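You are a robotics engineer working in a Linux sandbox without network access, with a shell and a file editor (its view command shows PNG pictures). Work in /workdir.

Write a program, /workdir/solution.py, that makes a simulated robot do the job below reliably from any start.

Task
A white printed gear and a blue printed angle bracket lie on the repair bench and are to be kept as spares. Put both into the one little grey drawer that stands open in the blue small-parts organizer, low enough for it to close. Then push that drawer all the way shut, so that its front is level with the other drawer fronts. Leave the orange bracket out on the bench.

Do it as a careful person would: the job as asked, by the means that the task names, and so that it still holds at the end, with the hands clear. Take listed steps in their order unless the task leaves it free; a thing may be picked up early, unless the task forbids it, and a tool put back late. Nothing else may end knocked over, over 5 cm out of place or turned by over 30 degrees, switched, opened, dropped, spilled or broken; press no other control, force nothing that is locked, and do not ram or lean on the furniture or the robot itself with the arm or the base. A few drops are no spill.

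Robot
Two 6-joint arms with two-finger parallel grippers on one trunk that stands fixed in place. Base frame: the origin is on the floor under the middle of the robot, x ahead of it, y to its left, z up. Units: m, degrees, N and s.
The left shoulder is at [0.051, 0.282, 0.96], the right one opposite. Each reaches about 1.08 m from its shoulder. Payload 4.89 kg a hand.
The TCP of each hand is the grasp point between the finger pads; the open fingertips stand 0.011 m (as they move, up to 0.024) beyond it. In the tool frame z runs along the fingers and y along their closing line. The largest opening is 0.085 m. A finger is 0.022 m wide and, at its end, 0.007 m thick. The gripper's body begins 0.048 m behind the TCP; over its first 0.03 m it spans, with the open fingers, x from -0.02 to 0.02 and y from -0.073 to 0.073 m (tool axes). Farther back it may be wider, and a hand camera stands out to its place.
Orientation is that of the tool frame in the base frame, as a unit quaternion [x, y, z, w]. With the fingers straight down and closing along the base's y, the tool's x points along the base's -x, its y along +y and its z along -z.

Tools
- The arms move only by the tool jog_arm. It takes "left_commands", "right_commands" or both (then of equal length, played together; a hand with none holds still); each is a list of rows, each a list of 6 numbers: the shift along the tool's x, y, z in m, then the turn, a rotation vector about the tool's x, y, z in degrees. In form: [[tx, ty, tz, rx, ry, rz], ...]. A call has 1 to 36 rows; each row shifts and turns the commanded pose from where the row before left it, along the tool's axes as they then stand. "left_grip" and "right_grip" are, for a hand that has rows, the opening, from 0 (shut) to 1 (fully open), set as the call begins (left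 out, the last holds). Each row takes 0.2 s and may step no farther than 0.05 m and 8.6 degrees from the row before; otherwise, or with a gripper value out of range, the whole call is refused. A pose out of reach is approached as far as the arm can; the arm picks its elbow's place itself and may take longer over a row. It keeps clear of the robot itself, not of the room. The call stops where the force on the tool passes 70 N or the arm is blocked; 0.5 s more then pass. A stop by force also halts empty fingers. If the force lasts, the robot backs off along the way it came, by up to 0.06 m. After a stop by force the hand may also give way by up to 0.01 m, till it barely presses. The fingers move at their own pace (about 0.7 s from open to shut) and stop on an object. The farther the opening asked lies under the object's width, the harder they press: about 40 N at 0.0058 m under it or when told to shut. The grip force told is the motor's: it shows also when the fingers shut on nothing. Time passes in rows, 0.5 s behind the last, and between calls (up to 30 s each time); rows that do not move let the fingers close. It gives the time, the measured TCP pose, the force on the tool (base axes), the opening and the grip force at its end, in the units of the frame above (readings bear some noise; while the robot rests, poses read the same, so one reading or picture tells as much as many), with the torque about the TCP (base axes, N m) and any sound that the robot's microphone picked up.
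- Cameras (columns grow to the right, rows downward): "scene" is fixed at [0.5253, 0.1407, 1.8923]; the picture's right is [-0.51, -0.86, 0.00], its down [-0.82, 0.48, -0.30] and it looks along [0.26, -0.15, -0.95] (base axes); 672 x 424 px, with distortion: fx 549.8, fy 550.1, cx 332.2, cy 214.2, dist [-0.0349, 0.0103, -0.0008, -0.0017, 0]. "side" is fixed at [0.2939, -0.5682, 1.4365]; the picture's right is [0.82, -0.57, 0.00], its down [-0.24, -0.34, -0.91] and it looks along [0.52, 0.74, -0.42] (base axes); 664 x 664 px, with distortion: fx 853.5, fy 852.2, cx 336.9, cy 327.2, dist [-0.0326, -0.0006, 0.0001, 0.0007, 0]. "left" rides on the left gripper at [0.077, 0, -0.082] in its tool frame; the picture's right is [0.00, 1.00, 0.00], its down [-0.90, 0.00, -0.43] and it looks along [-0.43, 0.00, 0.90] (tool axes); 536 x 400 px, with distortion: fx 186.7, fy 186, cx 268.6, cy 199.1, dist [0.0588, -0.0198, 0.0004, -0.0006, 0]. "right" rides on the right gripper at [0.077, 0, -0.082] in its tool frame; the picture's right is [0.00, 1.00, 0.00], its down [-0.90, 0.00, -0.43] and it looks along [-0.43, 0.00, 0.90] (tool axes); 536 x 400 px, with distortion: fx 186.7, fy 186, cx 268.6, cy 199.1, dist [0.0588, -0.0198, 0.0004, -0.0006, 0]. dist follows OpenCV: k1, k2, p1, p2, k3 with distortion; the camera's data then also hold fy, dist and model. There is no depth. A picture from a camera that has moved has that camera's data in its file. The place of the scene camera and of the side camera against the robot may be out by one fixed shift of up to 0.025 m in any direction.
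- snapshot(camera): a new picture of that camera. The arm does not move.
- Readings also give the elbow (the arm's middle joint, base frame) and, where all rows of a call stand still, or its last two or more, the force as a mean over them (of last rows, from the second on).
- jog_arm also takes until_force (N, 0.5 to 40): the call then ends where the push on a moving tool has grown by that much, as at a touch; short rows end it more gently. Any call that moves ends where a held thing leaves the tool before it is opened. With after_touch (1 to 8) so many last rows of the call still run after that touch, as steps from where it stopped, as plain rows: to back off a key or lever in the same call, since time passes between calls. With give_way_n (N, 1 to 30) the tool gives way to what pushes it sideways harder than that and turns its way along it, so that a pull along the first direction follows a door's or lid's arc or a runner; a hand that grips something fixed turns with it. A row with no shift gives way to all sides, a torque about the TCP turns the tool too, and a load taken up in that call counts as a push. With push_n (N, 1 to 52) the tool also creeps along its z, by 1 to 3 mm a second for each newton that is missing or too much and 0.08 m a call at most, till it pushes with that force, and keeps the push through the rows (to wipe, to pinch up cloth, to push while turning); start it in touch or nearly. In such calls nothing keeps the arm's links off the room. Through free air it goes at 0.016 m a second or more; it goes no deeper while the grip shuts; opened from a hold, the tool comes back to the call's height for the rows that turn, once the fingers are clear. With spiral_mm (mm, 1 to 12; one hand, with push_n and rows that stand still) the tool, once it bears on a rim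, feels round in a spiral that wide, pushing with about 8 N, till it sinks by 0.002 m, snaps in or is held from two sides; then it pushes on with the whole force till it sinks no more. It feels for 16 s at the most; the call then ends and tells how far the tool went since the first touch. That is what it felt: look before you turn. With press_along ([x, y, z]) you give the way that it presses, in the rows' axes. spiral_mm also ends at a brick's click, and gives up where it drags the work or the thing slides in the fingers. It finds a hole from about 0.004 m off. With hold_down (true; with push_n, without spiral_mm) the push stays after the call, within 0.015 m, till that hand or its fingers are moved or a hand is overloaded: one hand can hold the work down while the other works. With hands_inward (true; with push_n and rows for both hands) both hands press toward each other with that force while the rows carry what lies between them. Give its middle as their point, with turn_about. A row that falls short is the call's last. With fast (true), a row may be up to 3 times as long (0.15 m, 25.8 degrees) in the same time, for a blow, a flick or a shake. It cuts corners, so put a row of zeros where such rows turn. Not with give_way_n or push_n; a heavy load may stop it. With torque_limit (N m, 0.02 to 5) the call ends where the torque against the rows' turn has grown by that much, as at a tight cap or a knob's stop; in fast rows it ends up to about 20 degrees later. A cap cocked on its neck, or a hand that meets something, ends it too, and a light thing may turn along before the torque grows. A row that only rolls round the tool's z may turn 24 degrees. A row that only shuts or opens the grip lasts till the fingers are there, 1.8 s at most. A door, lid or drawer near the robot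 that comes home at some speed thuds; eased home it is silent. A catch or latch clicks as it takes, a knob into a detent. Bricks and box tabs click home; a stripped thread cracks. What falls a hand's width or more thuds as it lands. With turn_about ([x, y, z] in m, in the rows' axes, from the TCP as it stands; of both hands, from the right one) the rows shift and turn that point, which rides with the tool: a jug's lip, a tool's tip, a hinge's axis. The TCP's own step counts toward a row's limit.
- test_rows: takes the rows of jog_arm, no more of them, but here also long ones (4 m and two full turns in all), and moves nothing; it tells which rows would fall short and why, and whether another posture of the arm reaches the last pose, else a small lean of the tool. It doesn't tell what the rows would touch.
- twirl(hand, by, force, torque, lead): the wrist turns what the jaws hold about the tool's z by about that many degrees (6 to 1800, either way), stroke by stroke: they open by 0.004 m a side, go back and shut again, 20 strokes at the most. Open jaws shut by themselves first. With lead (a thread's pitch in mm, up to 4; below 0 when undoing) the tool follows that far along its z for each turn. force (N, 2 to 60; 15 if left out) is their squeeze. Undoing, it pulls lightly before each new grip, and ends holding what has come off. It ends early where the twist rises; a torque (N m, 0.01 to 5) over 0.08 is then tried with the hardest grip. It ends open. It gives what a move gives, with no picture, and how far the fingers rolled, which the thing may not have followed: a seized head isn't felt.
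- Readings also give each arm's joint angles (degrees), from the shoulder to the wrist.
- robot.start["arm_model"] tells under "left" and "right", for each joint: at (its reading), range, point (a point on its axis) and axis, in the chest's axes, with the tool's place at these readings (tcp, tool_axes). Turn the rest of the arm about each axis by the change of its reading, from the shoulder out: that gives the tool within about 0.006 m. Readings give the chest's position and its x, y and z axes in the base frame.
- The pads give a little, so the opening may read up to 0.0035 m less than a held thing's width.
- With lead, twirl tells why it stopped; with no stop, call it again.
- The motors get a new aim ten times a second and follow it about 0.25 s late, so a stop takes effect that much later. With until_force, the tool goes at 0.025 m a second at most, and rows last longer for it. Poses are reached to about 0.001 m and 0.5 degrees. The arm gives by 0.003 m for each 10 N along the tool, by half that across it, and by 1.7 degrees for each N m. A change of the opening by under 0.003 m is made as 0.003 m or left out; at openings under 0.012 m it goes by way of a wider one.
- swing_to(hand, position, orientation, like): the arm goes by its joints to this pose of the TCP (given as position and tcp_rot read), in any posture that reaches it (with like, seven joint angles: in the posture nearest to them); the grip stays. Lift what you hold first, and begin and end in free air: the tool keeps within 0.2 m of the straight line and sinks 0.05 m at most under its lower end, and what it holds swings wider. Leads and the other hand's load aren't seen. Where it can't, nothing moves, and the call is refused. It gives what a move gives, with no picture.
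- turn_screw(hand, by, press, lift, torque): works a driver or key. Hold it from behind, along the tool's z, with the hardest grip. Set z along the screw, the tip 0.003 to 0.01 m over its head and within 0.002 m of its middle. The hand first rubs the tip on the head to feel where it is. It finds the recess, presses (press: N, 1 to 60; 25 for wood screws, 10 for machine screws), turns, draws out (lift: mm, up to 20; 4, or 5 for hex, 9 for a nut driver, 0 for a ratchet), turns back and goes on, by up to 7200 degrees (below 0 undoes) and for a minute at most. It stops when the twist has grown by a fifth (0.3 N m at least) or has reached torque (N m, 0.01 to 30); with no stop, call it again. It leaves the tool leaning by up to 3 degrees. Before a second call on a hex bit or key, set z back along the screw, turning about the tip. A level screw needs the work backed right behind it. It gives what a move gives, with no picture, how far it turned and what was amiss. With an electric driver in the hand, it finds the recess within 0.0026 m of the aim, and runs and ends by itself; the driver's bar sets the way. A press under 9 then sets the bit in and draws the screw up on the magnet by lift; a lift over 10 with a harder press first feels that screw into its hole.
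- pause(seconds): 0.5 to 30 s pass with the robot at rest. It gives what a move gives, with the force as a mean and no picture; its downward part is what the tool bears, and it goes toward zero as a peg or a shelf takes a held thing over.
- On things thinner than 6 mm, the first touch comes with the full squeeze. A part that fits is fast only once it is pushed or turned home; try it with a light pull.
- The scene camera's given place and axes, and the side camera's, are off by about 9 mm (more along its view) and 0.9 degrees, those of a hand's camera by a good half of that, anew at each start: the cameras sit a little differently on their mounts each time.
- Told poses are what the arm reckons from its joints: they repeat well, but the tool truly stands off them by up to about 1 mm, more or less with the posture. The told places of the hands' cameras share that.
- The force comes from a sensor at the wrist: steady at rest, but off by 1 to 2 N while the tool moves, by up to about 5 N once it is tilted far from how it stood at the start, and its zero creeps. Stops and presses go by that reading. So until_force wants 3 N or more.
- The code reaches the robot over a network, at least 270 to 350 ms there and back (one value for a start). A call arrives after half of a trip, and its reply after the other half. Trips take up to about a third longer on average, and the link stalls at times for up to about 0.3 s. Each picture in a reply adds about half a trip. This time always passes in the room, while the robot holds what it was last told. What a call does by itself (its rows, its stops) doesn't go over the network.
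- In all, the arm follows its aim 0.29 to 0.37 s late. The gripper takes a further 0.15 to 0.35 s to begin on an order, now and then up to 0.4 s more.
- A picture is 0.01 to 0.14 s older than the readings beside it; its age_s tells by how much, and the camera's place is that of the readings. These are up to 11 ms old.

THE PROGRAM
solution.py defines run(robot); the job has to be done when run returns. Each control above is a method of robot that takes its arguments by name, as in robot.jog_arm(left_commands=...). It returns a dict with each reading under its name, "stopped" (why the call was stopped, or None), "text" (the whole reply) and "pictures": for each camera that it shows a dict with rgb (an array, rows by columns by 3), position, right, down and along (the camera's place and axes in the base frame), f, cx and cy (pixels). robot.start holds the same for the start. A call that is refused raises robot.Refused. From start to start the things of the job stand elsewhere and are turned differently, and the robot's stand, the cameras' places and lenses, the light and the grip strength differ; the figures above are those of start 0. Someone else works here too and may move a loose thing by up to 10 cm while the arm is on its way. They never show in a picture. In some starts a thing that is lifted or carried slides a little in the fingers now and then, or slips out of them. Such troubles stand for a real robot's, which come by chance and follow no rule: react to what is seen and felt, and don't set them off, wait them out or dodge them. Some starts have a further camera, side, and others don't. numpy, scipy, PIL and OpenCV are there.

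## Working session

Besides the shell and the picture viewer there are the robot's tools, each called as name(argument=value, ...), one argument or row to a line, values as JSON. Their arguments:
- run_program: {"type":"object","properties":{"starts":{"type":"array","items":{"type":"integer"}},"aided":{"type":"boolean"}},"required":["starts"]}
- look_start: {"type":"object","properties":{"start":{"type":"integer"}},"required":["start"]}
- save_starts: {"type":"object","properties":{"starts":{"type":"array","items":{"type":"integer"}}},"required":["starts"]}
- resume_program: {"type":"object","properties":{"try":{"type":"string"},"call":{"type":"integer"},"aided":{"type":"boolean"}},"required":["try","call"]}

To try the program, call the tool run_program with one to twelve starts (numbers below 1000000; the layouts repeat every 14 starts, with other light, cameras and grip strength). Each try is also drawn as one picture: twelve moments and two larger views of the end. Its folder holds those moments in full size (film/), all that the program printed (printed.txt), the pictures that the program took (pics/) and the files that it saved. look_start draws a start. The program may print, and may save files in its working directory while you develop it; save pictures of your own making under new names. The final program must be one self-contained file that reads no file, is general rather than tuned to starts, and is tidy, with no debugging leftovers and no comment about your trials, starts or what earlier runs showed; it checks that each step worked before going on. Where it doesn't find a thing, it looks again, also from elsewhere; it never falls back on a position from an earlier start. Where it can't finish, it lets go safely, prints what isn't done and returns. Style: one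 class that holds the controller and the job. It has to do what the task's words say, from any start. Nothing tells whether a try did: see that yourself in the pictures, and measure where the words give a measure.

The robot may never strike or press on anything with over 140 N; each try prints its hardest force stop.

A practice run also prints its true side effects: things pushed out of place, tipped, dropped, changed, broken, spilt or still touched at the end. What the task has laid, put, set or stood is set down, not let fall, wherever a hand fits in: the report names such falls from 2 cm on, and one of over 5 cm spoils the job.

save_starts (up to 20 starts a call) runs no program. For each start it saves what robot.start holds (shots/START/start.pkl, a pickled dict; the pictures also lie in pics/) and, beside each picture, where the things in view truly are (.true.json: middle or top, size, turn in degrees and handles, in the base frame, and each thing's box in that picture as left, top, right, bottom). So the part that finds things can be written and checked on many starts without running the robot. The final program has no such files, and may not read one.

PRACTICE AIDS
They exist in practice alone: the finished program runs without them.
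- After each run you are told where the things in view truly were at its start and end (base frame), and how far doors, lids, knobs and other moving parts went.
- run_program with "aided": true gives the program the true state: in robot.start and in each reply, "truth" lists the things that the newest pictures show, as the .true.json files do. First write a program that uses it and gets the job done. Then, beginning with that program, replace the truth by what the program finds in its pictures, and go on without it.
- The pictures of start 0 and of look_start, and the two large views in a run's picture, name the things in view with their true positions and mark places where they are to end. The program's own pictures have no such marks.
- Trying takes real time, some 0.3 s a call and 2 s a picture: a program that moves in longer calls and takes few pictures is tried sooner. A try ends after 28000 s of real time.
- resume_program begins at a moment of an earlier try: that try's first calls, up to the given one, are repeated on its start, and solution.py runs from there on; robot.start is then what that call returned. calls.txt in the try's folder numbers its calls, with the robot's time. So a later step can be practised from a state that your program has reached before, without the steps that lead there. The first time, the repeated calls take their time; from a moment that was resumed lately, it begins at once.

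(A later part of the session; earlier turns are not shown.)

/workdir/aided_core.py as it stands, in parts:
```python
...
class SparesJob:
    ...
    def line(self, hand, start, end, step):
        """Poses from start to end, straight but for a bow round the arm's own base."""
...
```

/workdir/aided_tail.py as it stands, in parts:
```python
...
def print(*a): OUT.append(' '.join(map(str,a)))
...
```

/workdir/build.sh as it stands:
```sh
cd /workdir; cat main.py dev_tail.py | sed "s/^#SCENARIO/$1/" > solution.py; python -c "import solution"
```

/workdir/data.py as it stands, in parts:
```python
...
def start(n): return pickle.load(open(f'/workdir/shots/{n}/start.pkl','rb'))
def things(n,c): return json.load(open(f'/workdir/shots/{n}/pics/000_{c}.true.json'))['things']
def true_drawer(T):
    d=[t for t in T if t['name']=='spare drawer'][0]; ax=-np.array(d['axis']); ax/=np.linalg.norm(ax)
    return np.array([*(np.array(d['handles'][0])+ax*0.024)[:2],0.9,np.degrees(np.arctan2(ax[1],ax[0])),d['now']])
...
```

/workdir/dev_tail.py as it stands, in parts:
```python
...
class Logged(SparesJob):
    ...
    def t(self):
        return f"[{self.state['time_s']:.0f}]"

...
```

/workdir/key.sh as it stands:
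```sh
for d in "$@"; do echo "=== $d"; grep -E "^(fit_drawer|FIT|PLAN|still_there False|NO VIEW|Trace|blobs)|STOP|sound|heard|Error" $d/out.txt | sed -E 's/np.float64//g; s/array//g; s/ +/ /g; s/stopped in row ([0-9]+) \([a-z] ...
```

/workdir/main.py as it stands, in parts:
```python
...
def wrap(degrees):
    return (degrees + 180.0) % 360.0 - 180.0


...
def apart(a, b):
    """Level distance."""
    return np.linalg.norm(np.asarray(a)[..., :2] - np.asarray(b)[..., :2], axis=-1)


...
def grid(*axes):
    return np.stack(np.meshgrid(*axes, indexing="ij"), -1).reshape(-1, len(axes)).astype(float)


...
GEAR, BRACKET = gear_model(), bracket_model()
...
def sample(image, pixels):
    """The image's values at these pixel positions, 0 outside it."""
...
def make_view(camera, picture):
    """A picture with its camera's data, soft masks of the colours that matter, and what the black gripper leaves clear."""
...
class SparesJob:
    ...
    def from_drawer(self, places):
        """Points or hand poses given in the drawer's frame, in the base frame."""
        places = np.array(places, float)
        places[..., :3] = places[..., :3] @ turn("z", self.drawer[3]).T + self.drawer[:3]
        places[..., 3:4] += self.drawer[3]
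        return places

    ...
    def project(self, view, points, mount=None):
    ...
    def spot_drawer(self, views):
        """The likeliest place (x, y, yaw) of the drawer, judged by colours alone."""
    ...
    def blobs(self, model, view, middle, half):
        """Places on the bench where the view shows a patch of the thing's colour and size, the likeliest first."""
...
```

```bash
cd /workdir && W=190 bash key.sh runs/012_start13 runs/012_start8 | grep -v "^blobs"; cat runs/012_start8/printed.txt | head -20
```

```text
=== runs/012_start13
Trace guess 0 [ 0.6091 0.6576 46.4178]
fit_drawer 1 True True share 0.88 [ 0.6036 0.6761 0.9 44.7368 0.1295] [ 0. 0.0006 -0.013 -0.0066 0.0023 0.0014] err [-0.0004 0.007 -0. -0.2632 -0.0005] 0.3s
fit_drawer 4 True True share 0.89 [ 0.6036 0.6687 0.9 45.1254 0.1308] [-0.005 -0.0023 -0.0171 -0.005 -0. -0.0016] err [-0.0004 -0.0003 0. 0.1254 0.0008] 0.9s
FIT gear (0, ([0.5254, 0.5679, 0.9 ]), 0, 'D', ([-0.1267, -0.0157, 0. ])) true [([0.525, 0.568, 0.909], 158.0, 0)] 0.6s
PLAN None 0.1s
Error Traceback (most recent call last):
 raise RuntimeError(f"there is no clear way to take the {model.name}")
RuntimeError: there is no clear way to take the gear
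FIT bracket (0, ([0.4947, 0.45 , 0.9 ]), 47, 'D', ([-0.2319, -0.0771, 0. ])) true [([0.494, 0.449, 0.918], 46.0, 0), ([0.607, 0.325, 0.918], -135.0, 0)] 0.3s
PLAN ('right', ([ 0.501, 0.456, 0.932, 47.116, 40. ]), 0.04, (3.69), '->', ([-0.209, -0.032, 0.032]), 20, (40.0), (1.08)) 0.4s
fit_drawer 3 False True share 0.94 [ 0.6043 0.6694 0.9 45.1254 0.1298] [-0.001 0.0042 0.0084 0.0001 -0.0011 0.0037] err [ 0.0003 0.0004 0. 0.1254 -0.0002] 0.6s
FIT bracket (0, ([0.4948, 0.4498, 0.9 ]), 47, 'D', ([-0.2329, -0.0773, 0. ])) true [([0.494, 0.449, 0.918], 46.0, 0), ([0.607, 0.325, 0.918], -135.0, 0)] 0.3s
PLAN ('left', ([ 0.513, 0.468, 0.945, -43.124, 20. ]), 0.008, (0.45), '->', ([0.086, 0.01 , 0.056]), 0, (30.0), (1.22)) 3.0s
 [122] l carry/carry/ease/move 10 {'until_force': 3.5} [ 0.6574 0.7365 0.9566 45.3239 29.9533] w 0.0079 F [0.6, -0.1, 1.4] STOP r10 FORCE
fit_drawer 3 False False share 0.94 [ 0.6035 0.6686 0.9 45.1254 0.131 ] [-0.005 -0.0023 -0.0171 -0.005 -0. -0.0016] err [-0.0005 -0.0004 0. 0.1254 0.001 ] 0.2s
FIT bracket (0, ([0.682 , 0.7224, 0.908 ]), 137, 'D', ([ 0.0935, -0.0177, 0.008 ])) true [([0.68, 0.721, 0.926], 137.0, 0), ([0.607, 0.325, 0.918], -135.0, 0)] 0.3s
FIT gear (0, ([0.5251, 0.5676, 0.9 ]), 0, 'D', ([-0.1269, -0.0157, 0. ])) true [([0.525, 0.568, 0.909], 158.0, 0)] 0.6s
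PLAN ('left', ([ 0.524, 0.567, 0.934, 30. , 5. ]), 0.018, (0.46), '->', ([ 0.037, -0. , 0.042]), 0, (5.0), (1.37)) 8.4s
still_there False [[0.474, 0.516, 0.909]]
FIT gear (0, ([0.474 , 0.5155, 0.9 ]), 0, 'D', ([-0.1999, -0.0163, 0. ])) true [([0.474, 0.516, 0.909], 159.0, 0)] 0.6s
PLAN ('left', ([ 0.473, 0.515, 0.934, 30. , 5. ]), 0.018, (0.45), '->', ([ 0.037, -0. , 0.042]), 0, (5.0), (1.37)) 8.0s
 [230] l carry/carry/ease/move 11 {'until_force': 3.5} [ 0.6291 0.695 0.9438 45.0816 5.1741] w 0.0176 F [-0.2, 0.0, 1.3] STOP r10 FORCE
fit_drawer 3 False False share 0.94 [ 0.6036 0.6686 0.9 45.1254 0.1309] [-0.005 -0.0023 -0.0171 -0.005 -0. -0.0016] err [-0.0005 -0.0004 0. 0.1254 0.0009] 0.2s
FIT gear (0, ([0.6305, 0.6958, 0.908 ]), 0, 'D', ([0.0382, 0.0001, 0.008 ])) true [([0.63, 0.696, 0.917], 175.0, 0)] 0.7s
 [270] l traced/shut_drawer/push_drawer/move 21 {'until_force': 7} [ 0.6637 0.7292 0.934 45.2713 29.8033] w 0.0 F [0.4, -0.1, 1.3] STOP r14 FORCE
fit_drawer 2 True False share 0.90 [ 0.6953 0.7607 0.9 44.8734 -0.0001] [-0.005 -0.0023 -0.0171 -0.005 -0. -0.0016] err [-0.0008 -0.0004 -0. -0.1266 -0.0001] 0.3s
=== runs/012_start8
Trace guess 0 [0.8638 0.0139 0.13 ]
fit_drawer 1 True True share 0.92 [ 0.8414 -0.0038 0.9 -0.1315 0.1303] [ 0. 0.0003 -0.001 -0.0002 -0.0048 -0.0051] err [-0.0086 0.0002 -0. -0.1315 0.0003] 0.3s
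fit_drawer 4 True True share 0.91 [ 0.8491 -0.0045 0.9 0.2057 0.1306] [-0.0005 0.0052 0.0042 -0.0013 -0.0029 -0.0081] err [-0.0009 -0.0005 -0. 0.2057 0.0006] 0.9s
fit_drawer 3 False True share 0.91 [ 0.8497 -0.0045 0.9 0.2057 0.13 ] [-0.0002 -0.0004 -0.0057 -0.0059 0.0144 0.0087] err [-0.0003 -0.0005 -0. 0.2057 0. ] 0.6s
FIT gear (0, ([ 0.6245, -0.0717, 0.9 ]), 0, 'D', ([-0.2254, -0.0664, 0. ])) true [([0.625, -0.071, 0.909], 139.0, 0)] 0.6s
PLAN ('left', ([ 0.624, -0.072, 0.933, -30. , 0. ]), 0.018, (0.06), '->', ([-0.145, -0.007, 0.033]), 0, (0.0), (0.39)) 0.6s
 [82] l carry/carry/ease/move 10 {'until_force': 3.5} [ 0.7046 -0.0119 0.9331 0.3438 0.1146] w 0.0176 F [0.0, -0.6, 0.0] STOP r11 FORCE
FIT gear (0, ([ 0.7043, -0.0119, 0.9 ]), 0, 'D', ([-0.1453, -0.0069, 0. ])) true [([0.705, -0.012, 0.909], 169.0, 0)] 0.6s
PLAN ('right', ([ 0.702, -0.013, 0.935, 15. , 10. ]), 0.018, (0.55), '->', ([ 0.083, -0. , 0.047]), 0, (25.0), (1.32)) 2.5s
 [138] r carry/carry/ease/move 10 {'until_force': 3.5} [ 0.9316 -0.0046 0.9457 0.1365 24.8217] w 0.018 F [-0.9, 1.6, -2.1] STOP r11 FORCE
fit_drawer 3 False False share 0.93 [ 0.8491 -0.0045 0.9 0.2057 0.1306] [-0.0002 -0.0004 -0.0057 -0.0059 0.0144 0.0087] err [-0.0009 -0.0005 -0. 0.2057 0.001 ] 0.2s
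FIT gear (0, ([ 0.9387, -0.0043, 0.908 ]), 0, 'D', ([ 0.0896, -0.0001, 0.008 ])) true [([0.942, -0.004, 0.917], 155.0, 0), ([1.034, 0.24, 0.917], 122.0, 0)] 0.8s
FIT bracket (0, ([ 0.7161, -0.1656, 0.9 ]), -139, 'D', ([-0.1335, -0.1606, 0. ])) true [([0.717, -0.164, 0.918], -140.0, 0), ([0.697, -0.25, 0.918], 180.0, 0)] 0.3s
PLAN ('left', ([ 0.695, -0.181, 0.944, -48.575, 10. ]), 0.008, (0.28), '->', ([-0.156, -0.047, 0.044]), 0, (10.0), (0.52)) 0.3s
 [205] l carry/carry/ease/move 10 {'until_force': 3.5} [ 0.6927 -0.0515 0.9438 0.3425 10.0982] w 0.0079 F [-0.2, -0.8, 1.3] STOP r11 FORCE
FIT bracket (0, ([ 0.6933, -0.0266, 0.9 ]), -90, 'D', ([-0.1559, -0.0215, 0. ])) true [([0.694, -0.026, 0.918], -90.0, 0), ([0.697, -0.25, 0.918], 180.0, 0)] 0.3s
PLAN ('right', ([ 0.695, -0.053, 0.944, -0.122, 15. ]), 0.008, (0.11), '->', ([ 0.036, -0.01 , 0.053]), 0, (15.0), (1.46)) 1.8s
 [259] r carry/carry/ease/move 10 {'until_force': 3.5} [ 0.8847 -0.0149 0.9522 0.6819 15.06 ] w 0.0079 F [-0.1, 0.8, -0.6] STOP r11 FORCE
fit_drawer 3 False False share 0.93 [ 0.8494 -0.0045 0.9 0.2057 0.1303] [-0.0002 -0.0004 -0.0057 -0.0059 0.0144 0.0087] err [-0.0006 -0.0005 -0. 0.2057 0.0007] 0.2s
FIT bracket (0, ([0.8802, 0.0105, 0.908 ]), -90, 'D', ([0.0309, 0.0149, 0.008 ])) true [([0.884, 0.011, 0.926], -90.0, 0)] 0.3s
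 [302] r traced/shut_drawer/push_drawer/move 21 {'until_force': 7} [ 0.9337 -0.0043 0.935 -0.2213 30.0177] w 0.0 F [-2.3, 1.3, -2.3] STOP r12 FORCE
fit_drawer 2 True False share 0.95 [ 0.9793 -0.0047 0.8997 0.3592 0.0004] [-0.0002 -0.0004 -0.0057 -0.0059 0.0144 0.0087] err [-0.0007 -0.0007 -0.0003 0.3592 0.0004] 0.4s
Done: the gear and the bracket are in the drawer, and it is shut.
```

```bash
cd /workdir && grep -n -A16 "^PLAN ('right'" runs/012_start13/out.txt | cut -c1-260
```

```text
56:PLAN ('right', array([ 0.501,  0.456,  0.932, 47.116, 40.   ]), 0.04, np.float64(3.69), '->', array([-0.209, -0.032,  0.032]), 20, np.float64(40.0), np.float64(1.08)) 0.4s
57-   [58] l use/park/travel/move 8  [ 0.4592  0.4206  1.2294 -0.1149  0.3439] w 0.0853 F [0.1, 0.3, -0.2]  
58-   view off [-0.109 -0.167  0.03 ] 0.0s
59-   [64] r look_round_drawer/look/travel/move 22  [ 0.5485  0.4446  1.1061 72.8542 39.8292] w 0.0853 F [0.3, -1.1, 0.0]  
60-   pic 14 right ['use', 'look_round_drawer', 'look']
61-   view off [-0.123 -0.188  0.   ] 0.0s
62-   [66] r look_round_drawer/look/travel/move 3  [ 0.5458  0.4467  1.1054 72.3246 39.9143] w 0.0853 F [0.6, -1.3, 0.2]  
63-   pic 15 right ['use', 'look_round_drawer', 'look']
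64-   view off [-0.117 -0.252  0.03 ] 0.0s
65-   [68] r look_round_drawer/look/travel/move 5  [ 0.5458  0.4466  1.1056 72.3246 39.9143] w 0.0853 F [0.8, -1.2, 0.2]  
66-   pic 16 right ['use', 'look_round_drawer', 'look']
67-fit_drawer 3 False True share 0.94 [ 0.6043  0.6694  0.9    45.1254  0.1298] [-0.001   0.0042  0.0084  0.0001 -0.0011  0.0037] err [ 0.0003  0.0004  0.      0.1254 -0.0002] 0.6s
68-   [71] r stow/pick/travel/move 4  [ 0.5457  0.4465  1.1049 71.8821 39.9441] w 0.058 F [0.6, -1.3, 0.6]  
69-   [77] r use/park/travel/move 22  [ 0.4596 -0.42    1.2299  0.3438  0.0007] w 0.0853 F [0.2, 0.2, -0.1]  
70-   view off [0. 0. 0.] 0.1s
71-   [79] l look_over/look/travel/move 4  [ 0.4728  0.4439  1.0952 22.2601 -0.0461] w 0.0853 F [0.1, -0.2, 0.4]  
72-   pic 17 left ['find', 'look_over', 'look']
```

```bash
cd /workdir; bash build.sh "SEED, DROPS = 0, dict(gear=2, bracket=2)"
```

```text
(no output)
```

run_program(
  starts=[13,5,7,10],
  aided=true,
)

```text
start 13: the program ran to its end; ended at 394 s after 154 calls; force stops 0; side effects: none; picture: runs/013_start13/film.png
truly, at the start (base frame, m): printed gear middle [0.525, 0.568, 0.909], turned 158.0 degrees; spare compartment top [0.663, 0.728, 0.908], turned -45.0 degrees; printed bracket middle [0.494, 0.449, 0.918], turned 46.0 degrees; spare drawer middle [0.673, 0.738, 0.925], slid to 0.13 (shut 0.0, open 0.16); pliers middle [0.372, 0.644, 0.908], turned 25.0 degrees; printed bracket middle [0.607, 0.325, 0.918], turned -135.0 degrees
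truly, at the end (base frame, m): printed gear middle [0.794, 0.879, 0.917], turned -4.0 degrees; printed bracket middle [0.74, 0.781, 0.926], turned 135.0 degrees; spare drawer middle [0.765, 0.83, 0.925], slid to -0.0 (shut 0.0, open 0.16); printed bracket middle [0.607, 0.325, 0.918], turned -135.0 degrees; pliers middle [0.372, 0.644, 0.908], turned 25.0 degrees; new brass nozzle middle [0.693, 0.283, 0.904], turned -135.0 degrees
truly, parts that move: spare drawer slides from 0 (shut) to 160 (open) mm: 130 at the start, -0 to 130 on the way, -0 at the end; spring drawer slides from 0 (shut) to 160 (open) mm: 0 at the start, 0 to 0 on the way, 0 at the end; desiccant drawer slides from 0 (shut) to 160 (open) mm: 0 at the start, 0 to 0 on the way, 0 at the end; pulley drawer slides from 0 (shut) to 160 (open) mm: 0 at the start, 0 to 0 on the way, 0 at the end; board drawer slides from 0 (shut) to 160 (open) mm: 0 at the start, 0 to 0 on the way, 0 at the end; saver drawer slides from 0 (shut) to 160 (open) mm: 0 at the start, 0 to 0 on the way, 0 at the end; bearing drawer slides from 0 (shut) to 160 (open) mm: 0 at the start, 0 to 0 on the way, 0 at the end; thumbwheel drawer slides from 0 (shut) to 160 (open) mm: 0 at the start, 0 to 0 on the way, 0 at the end
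Done: the gear and the bracket are in the drawer, and it is shut.

start 5: the program ran to its end; ended at 393 s after 147 calls; force stops 0; side effects: none; picture: runs/013_start5/film.png
truly, at the start (base frame, m): printed gear middle [0.729, -0.127, 0.909], turned 66.0 degrees; spare compartment top [0.934, -0.054, 0.908], turned -90.0 degrees; printed bracket middle [0.644, -0.144, 0.918], turned -119.0 degrees; spare drawer middle [0.947, -0.054, 0.925], slid to 0.13 (shut 0.0, open 0.16); printed bracket middle [0.698, -0.3, 0.918], turned 180.0 degrees; wire brush middle [0.643, -0.533, 0.918], turned 178.0 degrees; pliers middle [0.668, 0.092, 0.908], turned -20.0 degrees; cross screwdriver middle [0.65, 0.35, 0.915], turned -75.0 degrees
truly, at the end (base frame, m): printed gear middle [1.076, -0.053, 0.917], turned 76.0 degrees; spare compartment top [1.064, -0.054, 0.908], turned -90.0 degrees; printed bracket middle [1.016, -0.068, 0.928], turned 90.0 degrees; spare drawer middle [1.077, -0.054, 0.925], slid to -0.0 (shut 0.0, open 0.16); wire brush middle [0.643, -0.533, 0.918], turned 178.0 degrees; cross screwdriver middle [0.65, 0.35, 0.915], turned -75.0 degrees; hex key set middle [0.65, 0.6, 0.914], turned -90.0 degrees; printed bracket middle [0.698, -0.3, 0.918], turned 180.0 degrees
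truly, parts that move: spare drawer slides from 0 (shut) to 160 (open) mm: 130 at the start, -0 to 130 on the way, -0 at the end; spring drawer slides from 0 (shut) to 160 (open) mm: 0 at the start, 0 to 0 on the way, 0 at the end; pulley drawer slides from 0 (shut) to 160 (open) mm: 0 at the start, 0 to 0 on the way, 0 at the end; desiccant drawer slides from 0 (shut) to 160 (open) mm: 0 at the start, 0 to 0 on the way, 0 at the end; board drawer slides from 0 (shut) to 160 (open) mm: 0 at the start, 0 to 0 on the way, 0 at the end; saver drawer slides from 0 (shut) to 160 (open) mm: 0 at the start, 0 to 0 on the way, 0 at the end; bearing drawer slides from 0 (shut) to 160 (open) mm: 0 at the start, 0 to 0 on the way, 0 at the end; hot end drawer slides from 0 (shut) to 370 (open) mm: 0 at the start, 0 to 0 on the way, 0 at the end
Done: the gear and the bracket are in the drawer, and it is shut.

start 7: the program ran to its end; ended at 257 s after 99 calls; force stops 0; side effects: none; picture: runs/013_start7/film.png
truly, at the start (base frame, m): printed gear middle [0.765, 0.002, 0.909], turned 166.0 degrees; spare compartment top [1.034, -0.054, 0.908], turned -90.0 degrees; printed bracket middle [0.677, -0.371, 0.918], turned -157.0 degrees; spare drawer middle [1.047, -0.054, 0.925], slid to 0.13 (shut 0.0, open 0.16); printed bracket middle [0.678, -0.3, 0.918], turned 180.0 degrees
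truly, at the end (base frame, m): printed gear middle [1.169, -0.055, 0.917], turned 148.0 degrees; spare compartment top [1.164, -0.054, 0.908], turned -90.0 degrees; printed bracket middle [1.113, -0.05, 0.928], turned 81.0 degrees; spare drawer middle [1.177, -0.054, 0.925], slid to -0.0 (shut 0.0, open 0.16); printed bracket middle [0.678, -0.3, 0.918], turned 180.0 degrees; wire brush middle [0.743, -0.533, 0.918], turned 178.0 degrees; cross screwdriver middle [0.75, 0.35, 0.915], turned -75.0 degrees
truly, parts that move: spare drawer slides from 0 (shut) to 160 (open) mm: 130 at the start, -0 to 130 on the way, -0 at the end; spring drawer slides from 0 (shut) to 160 (open) mm: 0 at the start, 0 to 0 on the way, 0 at the end; pulley drawer slides from 0 (shut) to 160 (open) mm: 0 at the start, 0 to 0 on the way, 0 at the end; desiccant drawer slides from 0 (shut) to 160 (open) mm: 0 at the start, 0 to 0 on the way, 0 at the end; board drawer slides from 0 (shut) to 160 (open) mm: 0 at the start, 0 to 0 on the way, 0 at the end; saver drawer slides from 0 (shut) to 160 (open) mm: 0 at the start, 0 to 0 on the way, 0 at the end; bearing drawer slides from 0 (shut) to 160 (open) mm: 0 at the start, 0 to 0 on the way, 0 at the end; thumbwheel drawer slides from 0 (shut) to 160 (open) mm: 0 at the start, 0 to 0 on the way, 0 at the end
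Done: the gear and the bracket are in the drawer, and it is shut.

start 10: the program ran to its end; ended at 269 s after 102 calls; force stops 0; side effects: none; picture: runs/013_start10/film.png
truly, at the start (base frame, m): printed gear middle [0.628, -0.05, 0.909], turned -86.0 degrees; spare compartment top [0.984, -0.004, 0.908], turned -90.0 degrees; printed bracket middle [0.742, -0.304, 0.918], turned -79.0 degrees; spare drawer middle [0.997, -0.004, 0.925], slid to 0.13 (shut 0.0, open 0.16); printed bracket middle [0.661, -0.25, 0.918], turned 180.0 degrees
truly, at the end (base frame, m): printed gear middle [1.072, -0.011, 0.917], turned -179.0 degrees; spare compartment top [1.114, -0.004, 0.908], turned -90.0 degrees; printed bracket middle [1.064, -0.016, 0.925], turned 108.0 degrees; spare drawer middle [1.127, -0.004, 0.925], slid to -0.0 (shut 0.0, open 0.16); wire brush middle [0.693, -0.483, 0.918], turned 178.0 degrees; cross screwdriver middle [0.7, 0.4, 0.915], turned -75.0 degrees; new brass nozzle middle [0.69, -0.34, 0.904], turned 180.0 degrees; printed bracket middle [0.661, -0.25, 0.918], turned 180.0 degrees
truly, parts that move: spare drawer slides from 0 (shut) to 160 (open) mm: 130 at the start, -0 to 130 on the way, -0 at the end; spring drawer slides from 0 (shut) to 160 (open) mm: 0 at the start, 0 to 0 on the way, 0 at the end; pulley drawer slides from 0 (shut) to 160 (open) mm: 0 at the start, 0 to 0 on the way, 0 at the end; desiccant drawer slides from 0 (shut) to 160 (open) mm: 0 at the start, 0 to 0 on the way, 0 at the end; board drawer slides from 0 (shut) to 160 (open) mm: 0 at the start, 0 to 0 on the way, 0 at the end; saver drawer slides from 0 (shut) to 160 (open) mm: 0 at the start, 0 to 0 on the way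, 0 at the end; bearing drawer slides from 0 (shut) to 160 (open) mm: 0 at the start, 0 to 0 on the way, 0 at the end; thumbwheel drawer slides from 0 (shut) to 160 (open) mm: 0 at the start, 0 to 0 on the way, 0 at the end
Done: the gear and the bracket are in the drawer, and it is shut.
```

save_starts(
  starts=[200,201,202,203,204,205,206,207,208,209,210,211,212,213,214,215,216,217,218,219],
)

```text
shots/200: start.pkl, pics/000_scene.true.json, pics/000_right.true.json, pics/000_left.true.json, pics/000_side.true.json
shots/201: start.pkl, pics/000_scene.true.json, pics/000_right.true.json, pics/000_left.true.json, pics/000_side.true.json
shots/202: start.pkl, pics/000_scene.true.json, pics/000_right.true.json, pics/000_left.true.json, pics/000_side.true.json
shots/203: start.pkl, pics/000_scene.true.json, pics/000_right.true.json, pics/000_left.true.json, pics/000_side.true.json
shots/204: start.pkl, pics/000_scene.true.json, pics/000_right.true.json, pics/000_left.true.json, pics/000_side.true.json
shots/205: start.pkl, pics/000_scene.true.json, pics/000_right.true.json, pics/000_left.true.json, pics/000_side.true.json
shots/206: start.pkl, pics/000_scene.true.json, pics/000_right.true.json, pics/000_left.true.json, pics/000_side.true.json
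shots/207: start.pkl, pics/000_scene.true.json, pics/000_right.true.json, pics/000_left.true.json, pics/000_side.true.json
shots/208: start.pkl, pics/000_scene.true.json, pics/000_right.true.json, pics/000_left.true.json, pics/000_side.true.json
shots/209: start.pkl, pics/000_scene.true.json, pics/000_right.true.json, pics/000_left.true.json, pics/000_side.true.json
shots/210: start.pkl, pics/000_scene.true.json, pics/000_right.true.json, pics/000_left.true.json, pics/000_side.true.json
shots/211: start.pkl, pics/000_scene.true.json, pics/000_right.true.json, pics/000_left.true.json, pics/000_side.true.json
shots/212: start.pkl, pics/000_scene.true.json, pics/000_right.true.json, pics/000_left.true.json, pics/000_side.true.json
shots/213: start.pkl, pics/000_scene.true.json, pics/000_right.true.json, pics/000_left.true.json, pics/000_side.true.json
shots/214: start.pkl, pics/000_scene.true.json, pics/000_right.true.json, pics/000_left.true.json, pics/000_side.true.json
shots/215: start.pkl, pics/000_scene.true.json, pics/000_right.true.json, pics/000_left.true.json, pics/000_side.true.json
shots/216: start.pkl, pics/000_scene.true.json, pics/000_right.true.json, pics/000_left.true.json, pics/000_side.true.json
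shots/217: start.pkl, pics/000_scene.true.json, pics/000_right.true.json, pics/000_left.true.json, pics/000_side.true.json
shots/218: start.pkl, pics/000_scene.true.json, pics/000_right.true.json, pics/000_left.true.json, pics/000_side.true.json
shots/219: start.pkl, pics/000_scene.true.json, pics/000_right.true.json, pics/000_left.true.json, pics/000_side.true.json
```

```bash
cd /workdir; cat data.py | head -60; ls shots/200 shots/200/pics; cat shots/200/pics/*scene.true.json | head -c 1500
```

```text
import pickle,json,glob,types,numpy as np,cv2
np.set_printoptions(precision=4,suppress=True,linewidth=170)
def start(n): return pickle.load(open(f'/workdir/shots/{n}/start.pkl','rb'))
def things(n,c): return json.load(open(f'/workdir/shots/{n}/pics/000_{c}.true.json'))['things']
def true_drawer(T):
    d=[t for t in T if t['name']=='spare drawer'][0]; ax=-np.array(d['axis']); ax/=np.linalg.norm(ax)
    return np.array([*(np.array(d['handles'][0])+ax*0.024)[:2],0.9,np.degrees(np.arctan2(ax[1],ax[0])),d['now']])
def logs():
    for f in sorted(glob.glob('/workdir/runs/00[345]_start*/log.pkl')):
        yield f.split('/')[-2],pickle.load(open(f,'rb'))
shots/200:
pics
start.pkl

shots/200/pics:
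000_left.json
000_left.png
000_left.true.json
000_right.json
000_right.png
000_right.true.json
000_scene.json
000_scene.png
000_scene.true.json
000_side.json
000_side.png
000_side.true.json
{"time_s": 0.0, "things": [{"name": "printed gear", "centre": [0.603, 0.037, 0.909], "size": [0.049, 0.049, 0.018], "yaw": 14.0, "tilt": 0, "foot_top_z": [0.9, 0.918], "box": [335, 250, 356, 271]}, {"name": "spare compartment", "top": [0.934, 0.146, 0.908], "size": [0.118, 0.152], "yaw": -90.0}, {"name": "printed bracket", "centre": [0.698, 0.0, 0.918], "size": [0.06, 0.04, 0.036], "yaw": 69.0, "tilt": 0, "foot_top_z": [0.9, 0.936], "box": [342, 208, 369, 233]}, {"name": "spare drawer", "centre": [0.947, 0.146, 0.925], "handles": [[0.826, 0.146, 0.927]], "moves": "slides", "axis": [-1.0, 0.0, 0.0], "now": 0.13, "shut_open": [0.0, 0.16], "box": [262, 113, 318, 180]}, {"name": "printed bracket", "centre": [0.62, -0.1, 0.918], "size": [0.06, 0.04, 0.036], "yaw": 180.0, "tilt": 0, "foot_top_z": [0.9, 0.936], "box": [390, 235, 412, 261]}, {"name": "pliers", "centre": [0.668, 0.292, 0.908], "size": [0.173, 0.04, 0.016], "yaw": -20.0, "tilt": 1, "foot_top_z": [0.898, 0.917], "handles": [[0.633, 0.313, 0.907]], "box": [230, 210, 246, 281]}, {"name": "wire brush", "centre": [0.643, -0.333, 0.918], "size": [0.266, 0.03, 0.04], "yaw": 178.0, "tilt": 178, "foot_top_z": [0.895, 0.941], "handles": [[0.719, -0.334, 0.906]], "box": [475, 180, 493, 228]}]}
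```

save_starts(
  starts=[220,221,222,223,224,225,226,227,228,229,230,231,232,233,234,235,236,237,238,239],
)

```text
shots/220: start.pkl, pics/000_scene.true.json, pics/000_right.true.json, pics/000_left.true.json, pics/000_side.true.json
shots/221: start.pkl, pics/000_scene.true.json, pics/000_right.true.json, pics/000_left.true.json, pics/000_side.true.json
shots/222: start.pkl, pics/000_scene.true.json, pics/000_right.true.json, pics/000_left.true.json, pics/000_side.true.json
shots/223: start.pkl, pics/000_scene.true.json, pics/000_right.true.json, pics/000_left.true.json, pics/000_side.true.json
shots/224: start.pkl, pics/000_scene.true.json, pics/000_right.true.json, pics/000_left.true.json, pics/000_side.true.json
shots/225: start.pkl, pics/000_scene.true.json, pics/000_right.true.json, pics/000_left.true.json, pics/000_side.true.json
shots/226: start.pkl, pics/000_scene.true.json, pics/000_right.true.json, pics/000_left.true.json, pics/000_side.true.json
shots/227: start.pkl, pics/000_scene.true.json, pics/000_right.true.json, pics/000_left.true.json, pics/000_side.true.json
shots/228: start.pkl, pics/000_scene.true.json, pics/000_right.true.json, pics/000_left.true.json, pics/000_side.true.json
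shots/229: start.pkl, pics/000_scene.true.json, pics/000_right.true.json, pics/000_left.true.json, pics/000_side.true.json
shots/230: start.pkl, pics/000_scene.true.json, pics/000_right.true.json, pics/000_left.true.json, pics/000_side.true.json
shots/231: start.pkl, pics/000_scene.true.json, pics/000_right.true.json, pics/000_left.true.json, pics/000_side.true.json
shots/232: start.pkl, pics/000_scene.true.json, pics/000_right.true.json, pics/000_left.true.json, pics/000_side.true.json
shots/233: start.pkl, pics/000_scene.true.json, pics/000_right.true.json, pics/000_left.true.json, pics/000_side.true.json
shots/234: start.pkl, pics/000_scene.true.json, pics/000_right.true.json, pics/000_left.true.json, pics/000_side.true.json
shots/235: start.pkl, pics/000_scene.true.json, pics/000_right.true.json, pics/000_left.true.json, pics/000_side.true.json
shots/236: start.pkl, pics/000_scene.true.json, pics/000_right.true.json, pics/000_left.true.json, pics/000_side.true.json
shots/237: start.pkl, pics/000_scene.true.json, pics/000_right.true.json, pics/000_left.true.json, pics/000_side.true.json
shots/238: start.pkl, pics/000_scene.true.json, pics/000_right.true.json, pics/000_left.true.json, pics/000_side.true.json
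shots/239: start.pkl, pics/000_scene.true.json, pics/000_right.true.json, pics/000_left.true.json, pics/000_side.true.json
```

save_starts(
  starts=[240,241,242,243,244,245,246,247,248,249,250,251,252,253,254,255,256,257,258,259],
)

```text
shots/240: start.pkl, pics/000_scene.true.json, pics/000_right.true.json, pics/000_left.true.json, pics/000_side.true.json
shots/241: start.pkl, pics/000_scene.true.json, pics/000_right.true.json, pics/000_left.true.json, pics/000_side.true.json
shots/242: start.pkl, pics/000_scene.true.json, pics/000_right.true.json, pics/000_left.true.json, pics/000_side.true.json
shots/243: start.pkl, pics/000_scene.true.json, pics/000_right.true.json, pics/000_left.true.json, pics/000_side.true.json
shots/244: start.pkl, pics/000_scene.true.json, pics/000_right.true.json, pics/000_left.true.json, pics/000_side.true.json
shots/245: start.pkl, pics/000_scene.true.json, pics/000_right.true.json, pics/000_left.true.json, pics/000_side.true.json
shots/246: start.pkl, pics/000_scene.true.json, pics/000_right.true.json, pics/000_left.true.json, pics/000_side.true.json
shots/247: start.pkl, pics/000_scene.true.json, pics/000_right.true.json, pics/000_left.true.json, pics/000_side.true.json
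shots/248: start.pkl, pics/000_scene.true.json, pics/000_right.true.json, pics/000_left.true.json, pics/000_side.true.json
shots/249: start.pkl, pics/000_scene.true.json, pics/000_right.true.json, pics/000_left.true.json, pics/000_side.true.json
shots/250: start.pkl, pics/000_scene.true.json, pics/000_right.true.json, pics/000_left.true.json, pics/000_side.true.json
shots/251: start.pkl, pics/000_scene.true.json, pics/000_right.true.json, pics/000_left.true.json, pics/000_side.true.json
shots/252: start.pkl, pics/000_scene.true.json, pics/000_right.true.json, pics/000_left.true.json, pics/000_side.true.json
shots/253: start.pkl, pics/000_scene.true.json, pics/000_right.true.json, pics/000_left.true.json, pics/000_side.true.json
shots/254: start.pkl, pics/000_scene.true.json, pics/000_right.true.json, pics/000_left.true.json, pics/000_side.true.json
shots/255: start.pkl, pics/000_scene.true.json, pics/000_right.true.json, pics/000_left.true.json, pics/000_side.true.json
shots/256: start.pkl, pics/000_scene.true.json, pics/000_right.true.json, pics/000_left.true.json, pics/000_side.true.json
shots/257: start.pkl, pics/000_scene.true.json, pics/000_right.true.json, pics/000_left.true.json, pics/000_side.true.json
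shots/258: start.pkl, pics/000_scene.true.json, pics/000_right.true.json, pics/000_left.true.json, pics/000_side.true.json
shots/259: start.pkl, pics/000_scene.true.json, pics/000_right.true.json, pics/000_left.true.json, pics/000_side.true.json
```

save_starts(
  starts=[260,261,262,263,264,265,266,267,268,269,270,271,272,273,274,275,276,277,278,279],
)

```text
shots/260: start.pkl, pics/000_scene.true.json, pics/000_right.true.json, pics/000_left.true.json, pics/000_side.true.json
shots/261: start.pkl, pics/000_scene.true.json, pics/000_right.true.json, pics/000_left.true.json, pics/000_side.true.json
shots/262: start.pkl, pics/000_scene.true.json, pics/000_right.true.json, pics/000_left.true.json, pics/000_side.true.json
shots/263: start.pkl, pics/000_scene.true.json, pics/000_right.true.json, pics/000_left.true.json, pics/000_side.true.json
shots/264: start.pkl, pics/000_scene.true.json, pics/000_right.true.json, pics/000_left.true.json, pics/000_side.true.json
shots/265: start.pkl, pics/000_scene.true.json, pics/000_right.true.json, pics/000_left.true.json, pics/000_side.true.json
shots/266: start.pkl, pics/000_scene.true.json, pics/000_right.true.json, pics/000_left.true.json, pics/000_side.true.json
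shots/267: start.pkl, pics/000_scene.true.json, pics/000_right.true.json, pics/000_left.true.json, pics/000_side.true.json
shots/268: start.pkl, pics/000_scene.true.json, pics/000_right.true.json, pics/000_left.true.json, pics/000_side.true.json
shots/269: start.pkl, pics/000_scene.true.json, pics/000_right.true.json, pics/000_left.true.json, pics/000_side.true.json
shots/270: start.pkl, pics/000_scene.true.json, pics/000_right.true.json, pics/000_left.true.json, pics/000_side.true.json
shots/271: start.pkl, pics/000_scene.true.json, pics/000_right.true.json, pics/000_left.true.json, pics/000_side.true.json
shots/272: start.pkl, pics/000_scene.true.json, pics/000_right.true.json, pics/000_left.true.json, pics/000_side.true.json
shots/273: start.pkl, pics/000_scene.true.json, pics/000_right.true.json, pics/000_left.true.json, pics/000_side.true.json
shots/274: start.pkl, pics/000_scene.true.json, pics/000_right.true.json, pics/000_left.true.json, pics/000_side.true.json
shots/275: start.pkl, pics/000_scene.true.json, pics/000_right.true.json, pics/000_left.true.json, pics/000_side.true.json
shots/276: start.pkl, pics/000_scene.true.json, pics/000_right.true.json, pics/000_left.true.json, pics/000_side.true.json
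shots/277: start.pkl, pics/000_scene.true.json, pics/000_right.true.json, pics/000_left.true.json, pics/000_side.true.json
shots/278: start.pkl, pics/000_scene.true.json, pics/000_right.true.json, pics/000_left.true.json, pics/000_side.true.json
shots/279: start.pkl, pics/000_scene.true.json, pics/000_right.true.json, pics/000_left.true.json, pics/000_side.true.json
```

save_starts(
  starts=[280,281,282,283,284,285,286,287,288,289,290,291,292,293,294,295,296,297,298,299],
)

```text
shots/280: start.pkl, pics/000_scene.true.json, pics/000_right.true.json, pics/000_left.true.json, pics/000_side.true.json
shots/281: start.pkl, pics/000_scene.true.json, pics/000_right.true.json, pics/000_left.true.json, pics/000_side.true.json
shots/282: start.pkl, pics/000_scene.true.json, pics/000_right.true.json, pics/000_left.true.json, pics/000_side.true.json
shots/283: start.pkl, pics/000_scene.true.json, pics/000_right.true.json, pics/000_left.true.json, pics/000_side.true.json
shots/284: start.pkl, pics/000_scene.true.json, pics/000_right.true.json, pics/000_left.true.json, pics/000_side.true.json
shots/285: start.pkl, pics/000_scene.true.json, pics/000_right.true.json, pics/000_left.true.json, pics/000_side.true.json
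shots/286: start.pkl, pics/000_scene.true.json, pics/000_right.true.json, pics/000_left.true.json, pics/000_side.true.json
shots/287: start.pkl, pics/000_scene.true.json, pics/000_right.true.json, pics/000_left.true.json, pics/000_side.true.json
shots/288: start.pkl, pics/000_scene.true.json, pics/000_right.true.json, pics/000_left.true.json, pics/000_side.true.json
shots/289: start.pkl, pics/000_scene.true.json, pics/000_right.true.json, pics/000_left.true.json, pics/000_side.true.json
shots/290: start.pkl, pics/000_scene.true.json, pics/000_right.true.json, pics/000_left.true.json, pics/000_side.true.json
shots/291: start.pkl, pics/000_scene.true.json, pics/000_right.true.json, pics/000_left.true.json, pics/000_side.true.json
shots/292: start.pkl, pics/000_scene.true.json, pics/000_right.true.json, pics/000_left.true.json, pics/000_side.true.json
shots/293: start.pkl, pics/000_scene.true.json, pics/000_right.true.json, pics/000_left.true.json, pics/000_side.true.json
shots/294: start.pkl, pics/000_scene.true.json, pics/000_right.true.json, pics/000_left.true.json, pics/000_side.true.json
shots/295: start.pkl, pics/000_scene.true.json, pics/000_right.true.json, pics/000_left.true.json, pics/000_side.true.json
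shots/296: start.pkl, pics/000_scene.true.json, pics/000_right.true.json, pics/000_left.true.json, pics/000_side.true.json
shots/297: start.pkl, pics/000_scene.true.json, pics/000_right.true.json, pics/000_left.true.json, pics/000_side.true.json
shots/298: start.pkl, pics/000_scene.true.json, pics/000_right.true.json, pics/000_left.true.json, pics/000_side.true.json
shots/299: start.pkl, pics/000_scene.true.json, pics/000_right.true.json, pics/000_left.true.json, pics/000_side.true.json
```

```bash
cd /workdir && cat > t20.py <<'E'
# first guesses + colour statistics on many saved starts
import sys, types, numpy as np, cv2, pickle
from multiprocessing import Pool
import data, main
from main import *
def one(n):
    s=data.start(n); job=SparesJob(types.SimpleNamespace(start=s))
    T=sum((data.things(n,c) for c in s['pictures']),[])
    D=data.true_drawer(T)
    v=make_view('scene',s['pictures']['scene'])
    g=job.spot_drawer([v]); job.drawer=D
    out=dict(n=n,derr=apart(g,D),yerr=wrap(g[2]-D[3]))
    lay=data.things(n%14,'scene')+sum((data.things(n%14,c) for c in data.start(n%14)['pictures']),[])
    gear=[t for t in T+lay if t['name']=='printed gear' and t['centre'][2]<0.912][0]['centre']
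    brs=[t for t in T+lay if t['name']=='printed bracket']
    front=job.from_drawer((-0.15,0,0))
    bg=job.blobs(GEAR,v,front,0.9); bb=job.blobs(BRACKET,v,front,0.9)
    out['gear']=next((k for k,b in enumerate(bg) if apart(b,gear)<0.05),-1)
    out['br']=next((k for k,b in enumerate(bb) if apart(b,brs[0]['centre'])<0.05),-1)
    # mat colour per camera
    pts=job.from_drawer(grid(np.arange(-0.3,-0.04,0.01),np.arange(-0.35,0.35,0.01),(0,)))
    for c,p in s['pictures'].items():
        w=make_view(c,p); px=job.project(w,pts)
        rgb=sample(cv2.GaussianBlur(w.rgb,(0,0),1.0),px); l=np.log(rgb+6)
        cy,dp=l[:,1]-l[:,0],l[:,2]-l[:,1]
        ok=(rgb.max(1)>60)&(cy>0.08)&(cy<0.6)
        noise=np.abs(sample(w.rgb-cv2.GaussianBlur(w.rgb,(0,0),1.0),px))[ok].mean() if ok.sum()>100 else np.nan
        out[c]=np.r_[np.median(cy[ok]),np.median(dp[ok]),np.median(rgb[ok,1]),noise] if ok.sum()>100 else np.full(4,np.nan)
    return out
if __name__=='__main__':
    R=Pool(4).map(one,list(range(20))+list(range(200,300)))
    pickle.dump(R,open('t20.pkl','wb'))
    print('drawer err',np.percentile([r['derr'] for r in R],[50,90,100]),'yaw',np.percentile([abs(r['yerr']) for r in R],[50,90,100]))
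    for r in R:
        if r['derr']>0.045 or abs(r['yerr'])>6 or r['gear'] or r['br']: print(r['n'],r['n']%14,round(r['derr'],3),round(r['yerr'],1),r['gear'],r['br'])
    for c in('scene','left','right'):
        A=np.array([r[c] for r in R]); N=np.array([r['n'] for r in R])
        for k,name in enumerate(('cyan','deep','green','noise')):
            ok=np.isfinite(A[:,k]); o=np.argsort(A[ok,k])
            print(c,name,'med %.3f'%np.median(A[ok,k]),'low',[(int(N[ok][i]),round(A[ok,k][i],2)) for i in o[:4]],'high',[(int(N[ok][i]),round(A[ok,k][i],2)) for i in o[-4:]])
E
nproc; time python t20.py 2>&1 | sed 's/np.float64//g'
```

```text
2
drawer err [0.0225 0.0394 0.9654] yaw [ 0.6543  1.436  33.5117]
220 10 0.015 0.8 1 0
223 13 0.048 33.5 0 0
244 6 0.052 1.2 0 0
248 10 0.006 1.4 -1 0
250 12 0.024 -0.5 1 -1
253 1 0.048 -0.7 0 0
258 6 0.046 -0.3 0 0
259 7 0.053 -1.2 0 0
264 12 0.043 -0.5 1 0
268 2 0.021 0.6 -1 1
276 10 0.965 0.6 -1 0
291 11 0.051 2.5 0 0
scene cyan med 0.291 low [(268, np.float32(0.18)), (279, np.float32(0.19)), (276, np.float32(0.19)), (250, np.float32(0.2))] high [(200, np.float32(0.39)), (282, np.float32(0.39)), (203, np.float32(0.41)), (207, np.float32(0.44))]
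scene deep med 0.058 low [(266, np.float32(-0.05)), (281, np.float32(-0.02)), (12, np.float32(-0.01)), (276, np.float32(-0.01))] high [(297, np.float32(0.13)), (245, np.float32(0.14)), (282, np.float32(0.14)), (253, np.float32(0.16))]
scene green med 113.335 low [(203, np.float32(82.15)), (1, np.float32(84.22)), (9, np.float32(85.36)), (270, np.float32(88.01))] high [(264, np.float32(155.52)), (3, np.float32(159.4)), (231, np.float32(161.04)), (279, np.float32(169.14))]
scene noise med 0.954 low [(209, np.float32(0.56)), (213, np.float32(0.57)), (293, np.float32(0.58)), (246, np.float32(0.59))] high [(243, np.float32(1.46)), (244, np.float32(1.54)), (15, np.float32(1.64)), (242, np.float32(1.66))]
left cyan med 0.283 low [(279, np.float32(0.17)), (220, np.float32(0.17)), (2, np.float32(0.18)), (228, np.float32(0.2))] high [(1, np.float32(0.38)), (251, np.float32(0.38)), (274, np.float32(0.38)), (207, np.float32(0.39))]
left deep med 0.061 low [(279, np.float32(-0.04)), (243, np.float32(-0.03)), (220, np.float32(-0.02)), (12, np.float32(-0.02))] high [(271, np.float32(0.13)), (245, np.float32(0.14)), (255, np.float32(0.14)), (253, np.float32(0.15))]
left green med 128.467 low [(235, np.float32(96.93)), (209, np.float32(96.95)), (295, np.float32(98.2)), (265, np.float32(102.43))] high [(250, np.float32(162.49)), (273, np.float32(173.4)), (244, np.float32(174.04)), (216, np.float32(180.82))]
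left noise med 1.295 low [(223, np.float32(0.59)), (209, np.float32(0.63)), (267, np.float32(0.66)), (235, np.float32(0.66))] high [(258, np.float32(2.1)), (236, np.float32(2.12)), (273, np.float32(2.35)), (245, np.float32(2.76))]
right cyan med 0.292 low [(237, (0.22)), (228, (0.22)), (220, (0.22)), (277, (0.22))] high [(223, (0.39)), (241, (0.39)), (202, (0.39)), (207, (0.43))]
right deep med 0.064 low [(266, (-0.02)), (7, (-0.01)), (215, (-0.01)), (19, (-0.0))] high [(222, (0.14)), (4, (0.14)), (207, (0.15)), (245, (0.15))]
right green med 126.020 low [(12, (96.98)), (234, (98.32)), (241, (101.37)), (209, (102.02))] high [(266, (159.33)), (227, (161.91)), (230, (167.56)), (286, (184.04))]
right noise med 1.230 low [(219, (0.63)), (19, (0.64)), (2, (0.64)), (251, (0.65))] high [(228, (2.01)), (272, (2.05)), (231, (2.18)), (244, (2.19))]
real	0m49.993s
user	1m24.452s
sys	0m12.331s
```

```bash
cd /workdir; cat > t21.py <<'E'
import sys, numpy as np, cv2, data
rows=[]
for n in map(int,sys.argv[1:]):
    s=data.start(n); row=[]
    for c in ('scene','left'):
        rgb=s['pictures'][c]['rgb']
        l=np.log(cv2.GaussianBlur(rgb.astype(np.float32),(0,0),0.7)+6); ok=rgb.max(2)>60
        cy,dp=(l[...,1]-l[...,0])[ok],(l[...,2]-l[...,1])[ok]
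        H=np.histogram2d(dp,cy,bins=120,range=[(-0.5,0.7),(-0.4,0.8)])[0][::-1]
        H=np.uint8(255*np.log1p(H)/np.log1p(H).max()); H=cv2.applyColorMap(cv2.resize(H,(260,260),interpolation=cv2.INTER_NEAREST),cv2.COLORMAP_INFERNO)
        cv2.line(H,(int(260*0.4/1.2),0),(int(260*0.4/1.2),260),(0,255,0)); cv2.line(H,(0,int(260*0.7/1.2)),(260,int(260*0.7/1.2)),(0,255,0))
        im=cv2.resize(rgb[...,::-1],(390,260),interpolation=cv2.INTER_AREA); cv2.putText(im,f'{n} {c}',(5,20),0,0.7,(0,0,255),2)
        row+=[im,H]
    rows.append(np.hstack(row))
cv2.imwrite('v/a.png',np.vstack(rows))
E
python t21.py 276 279 207 253 220
```

```text
(no output)
```

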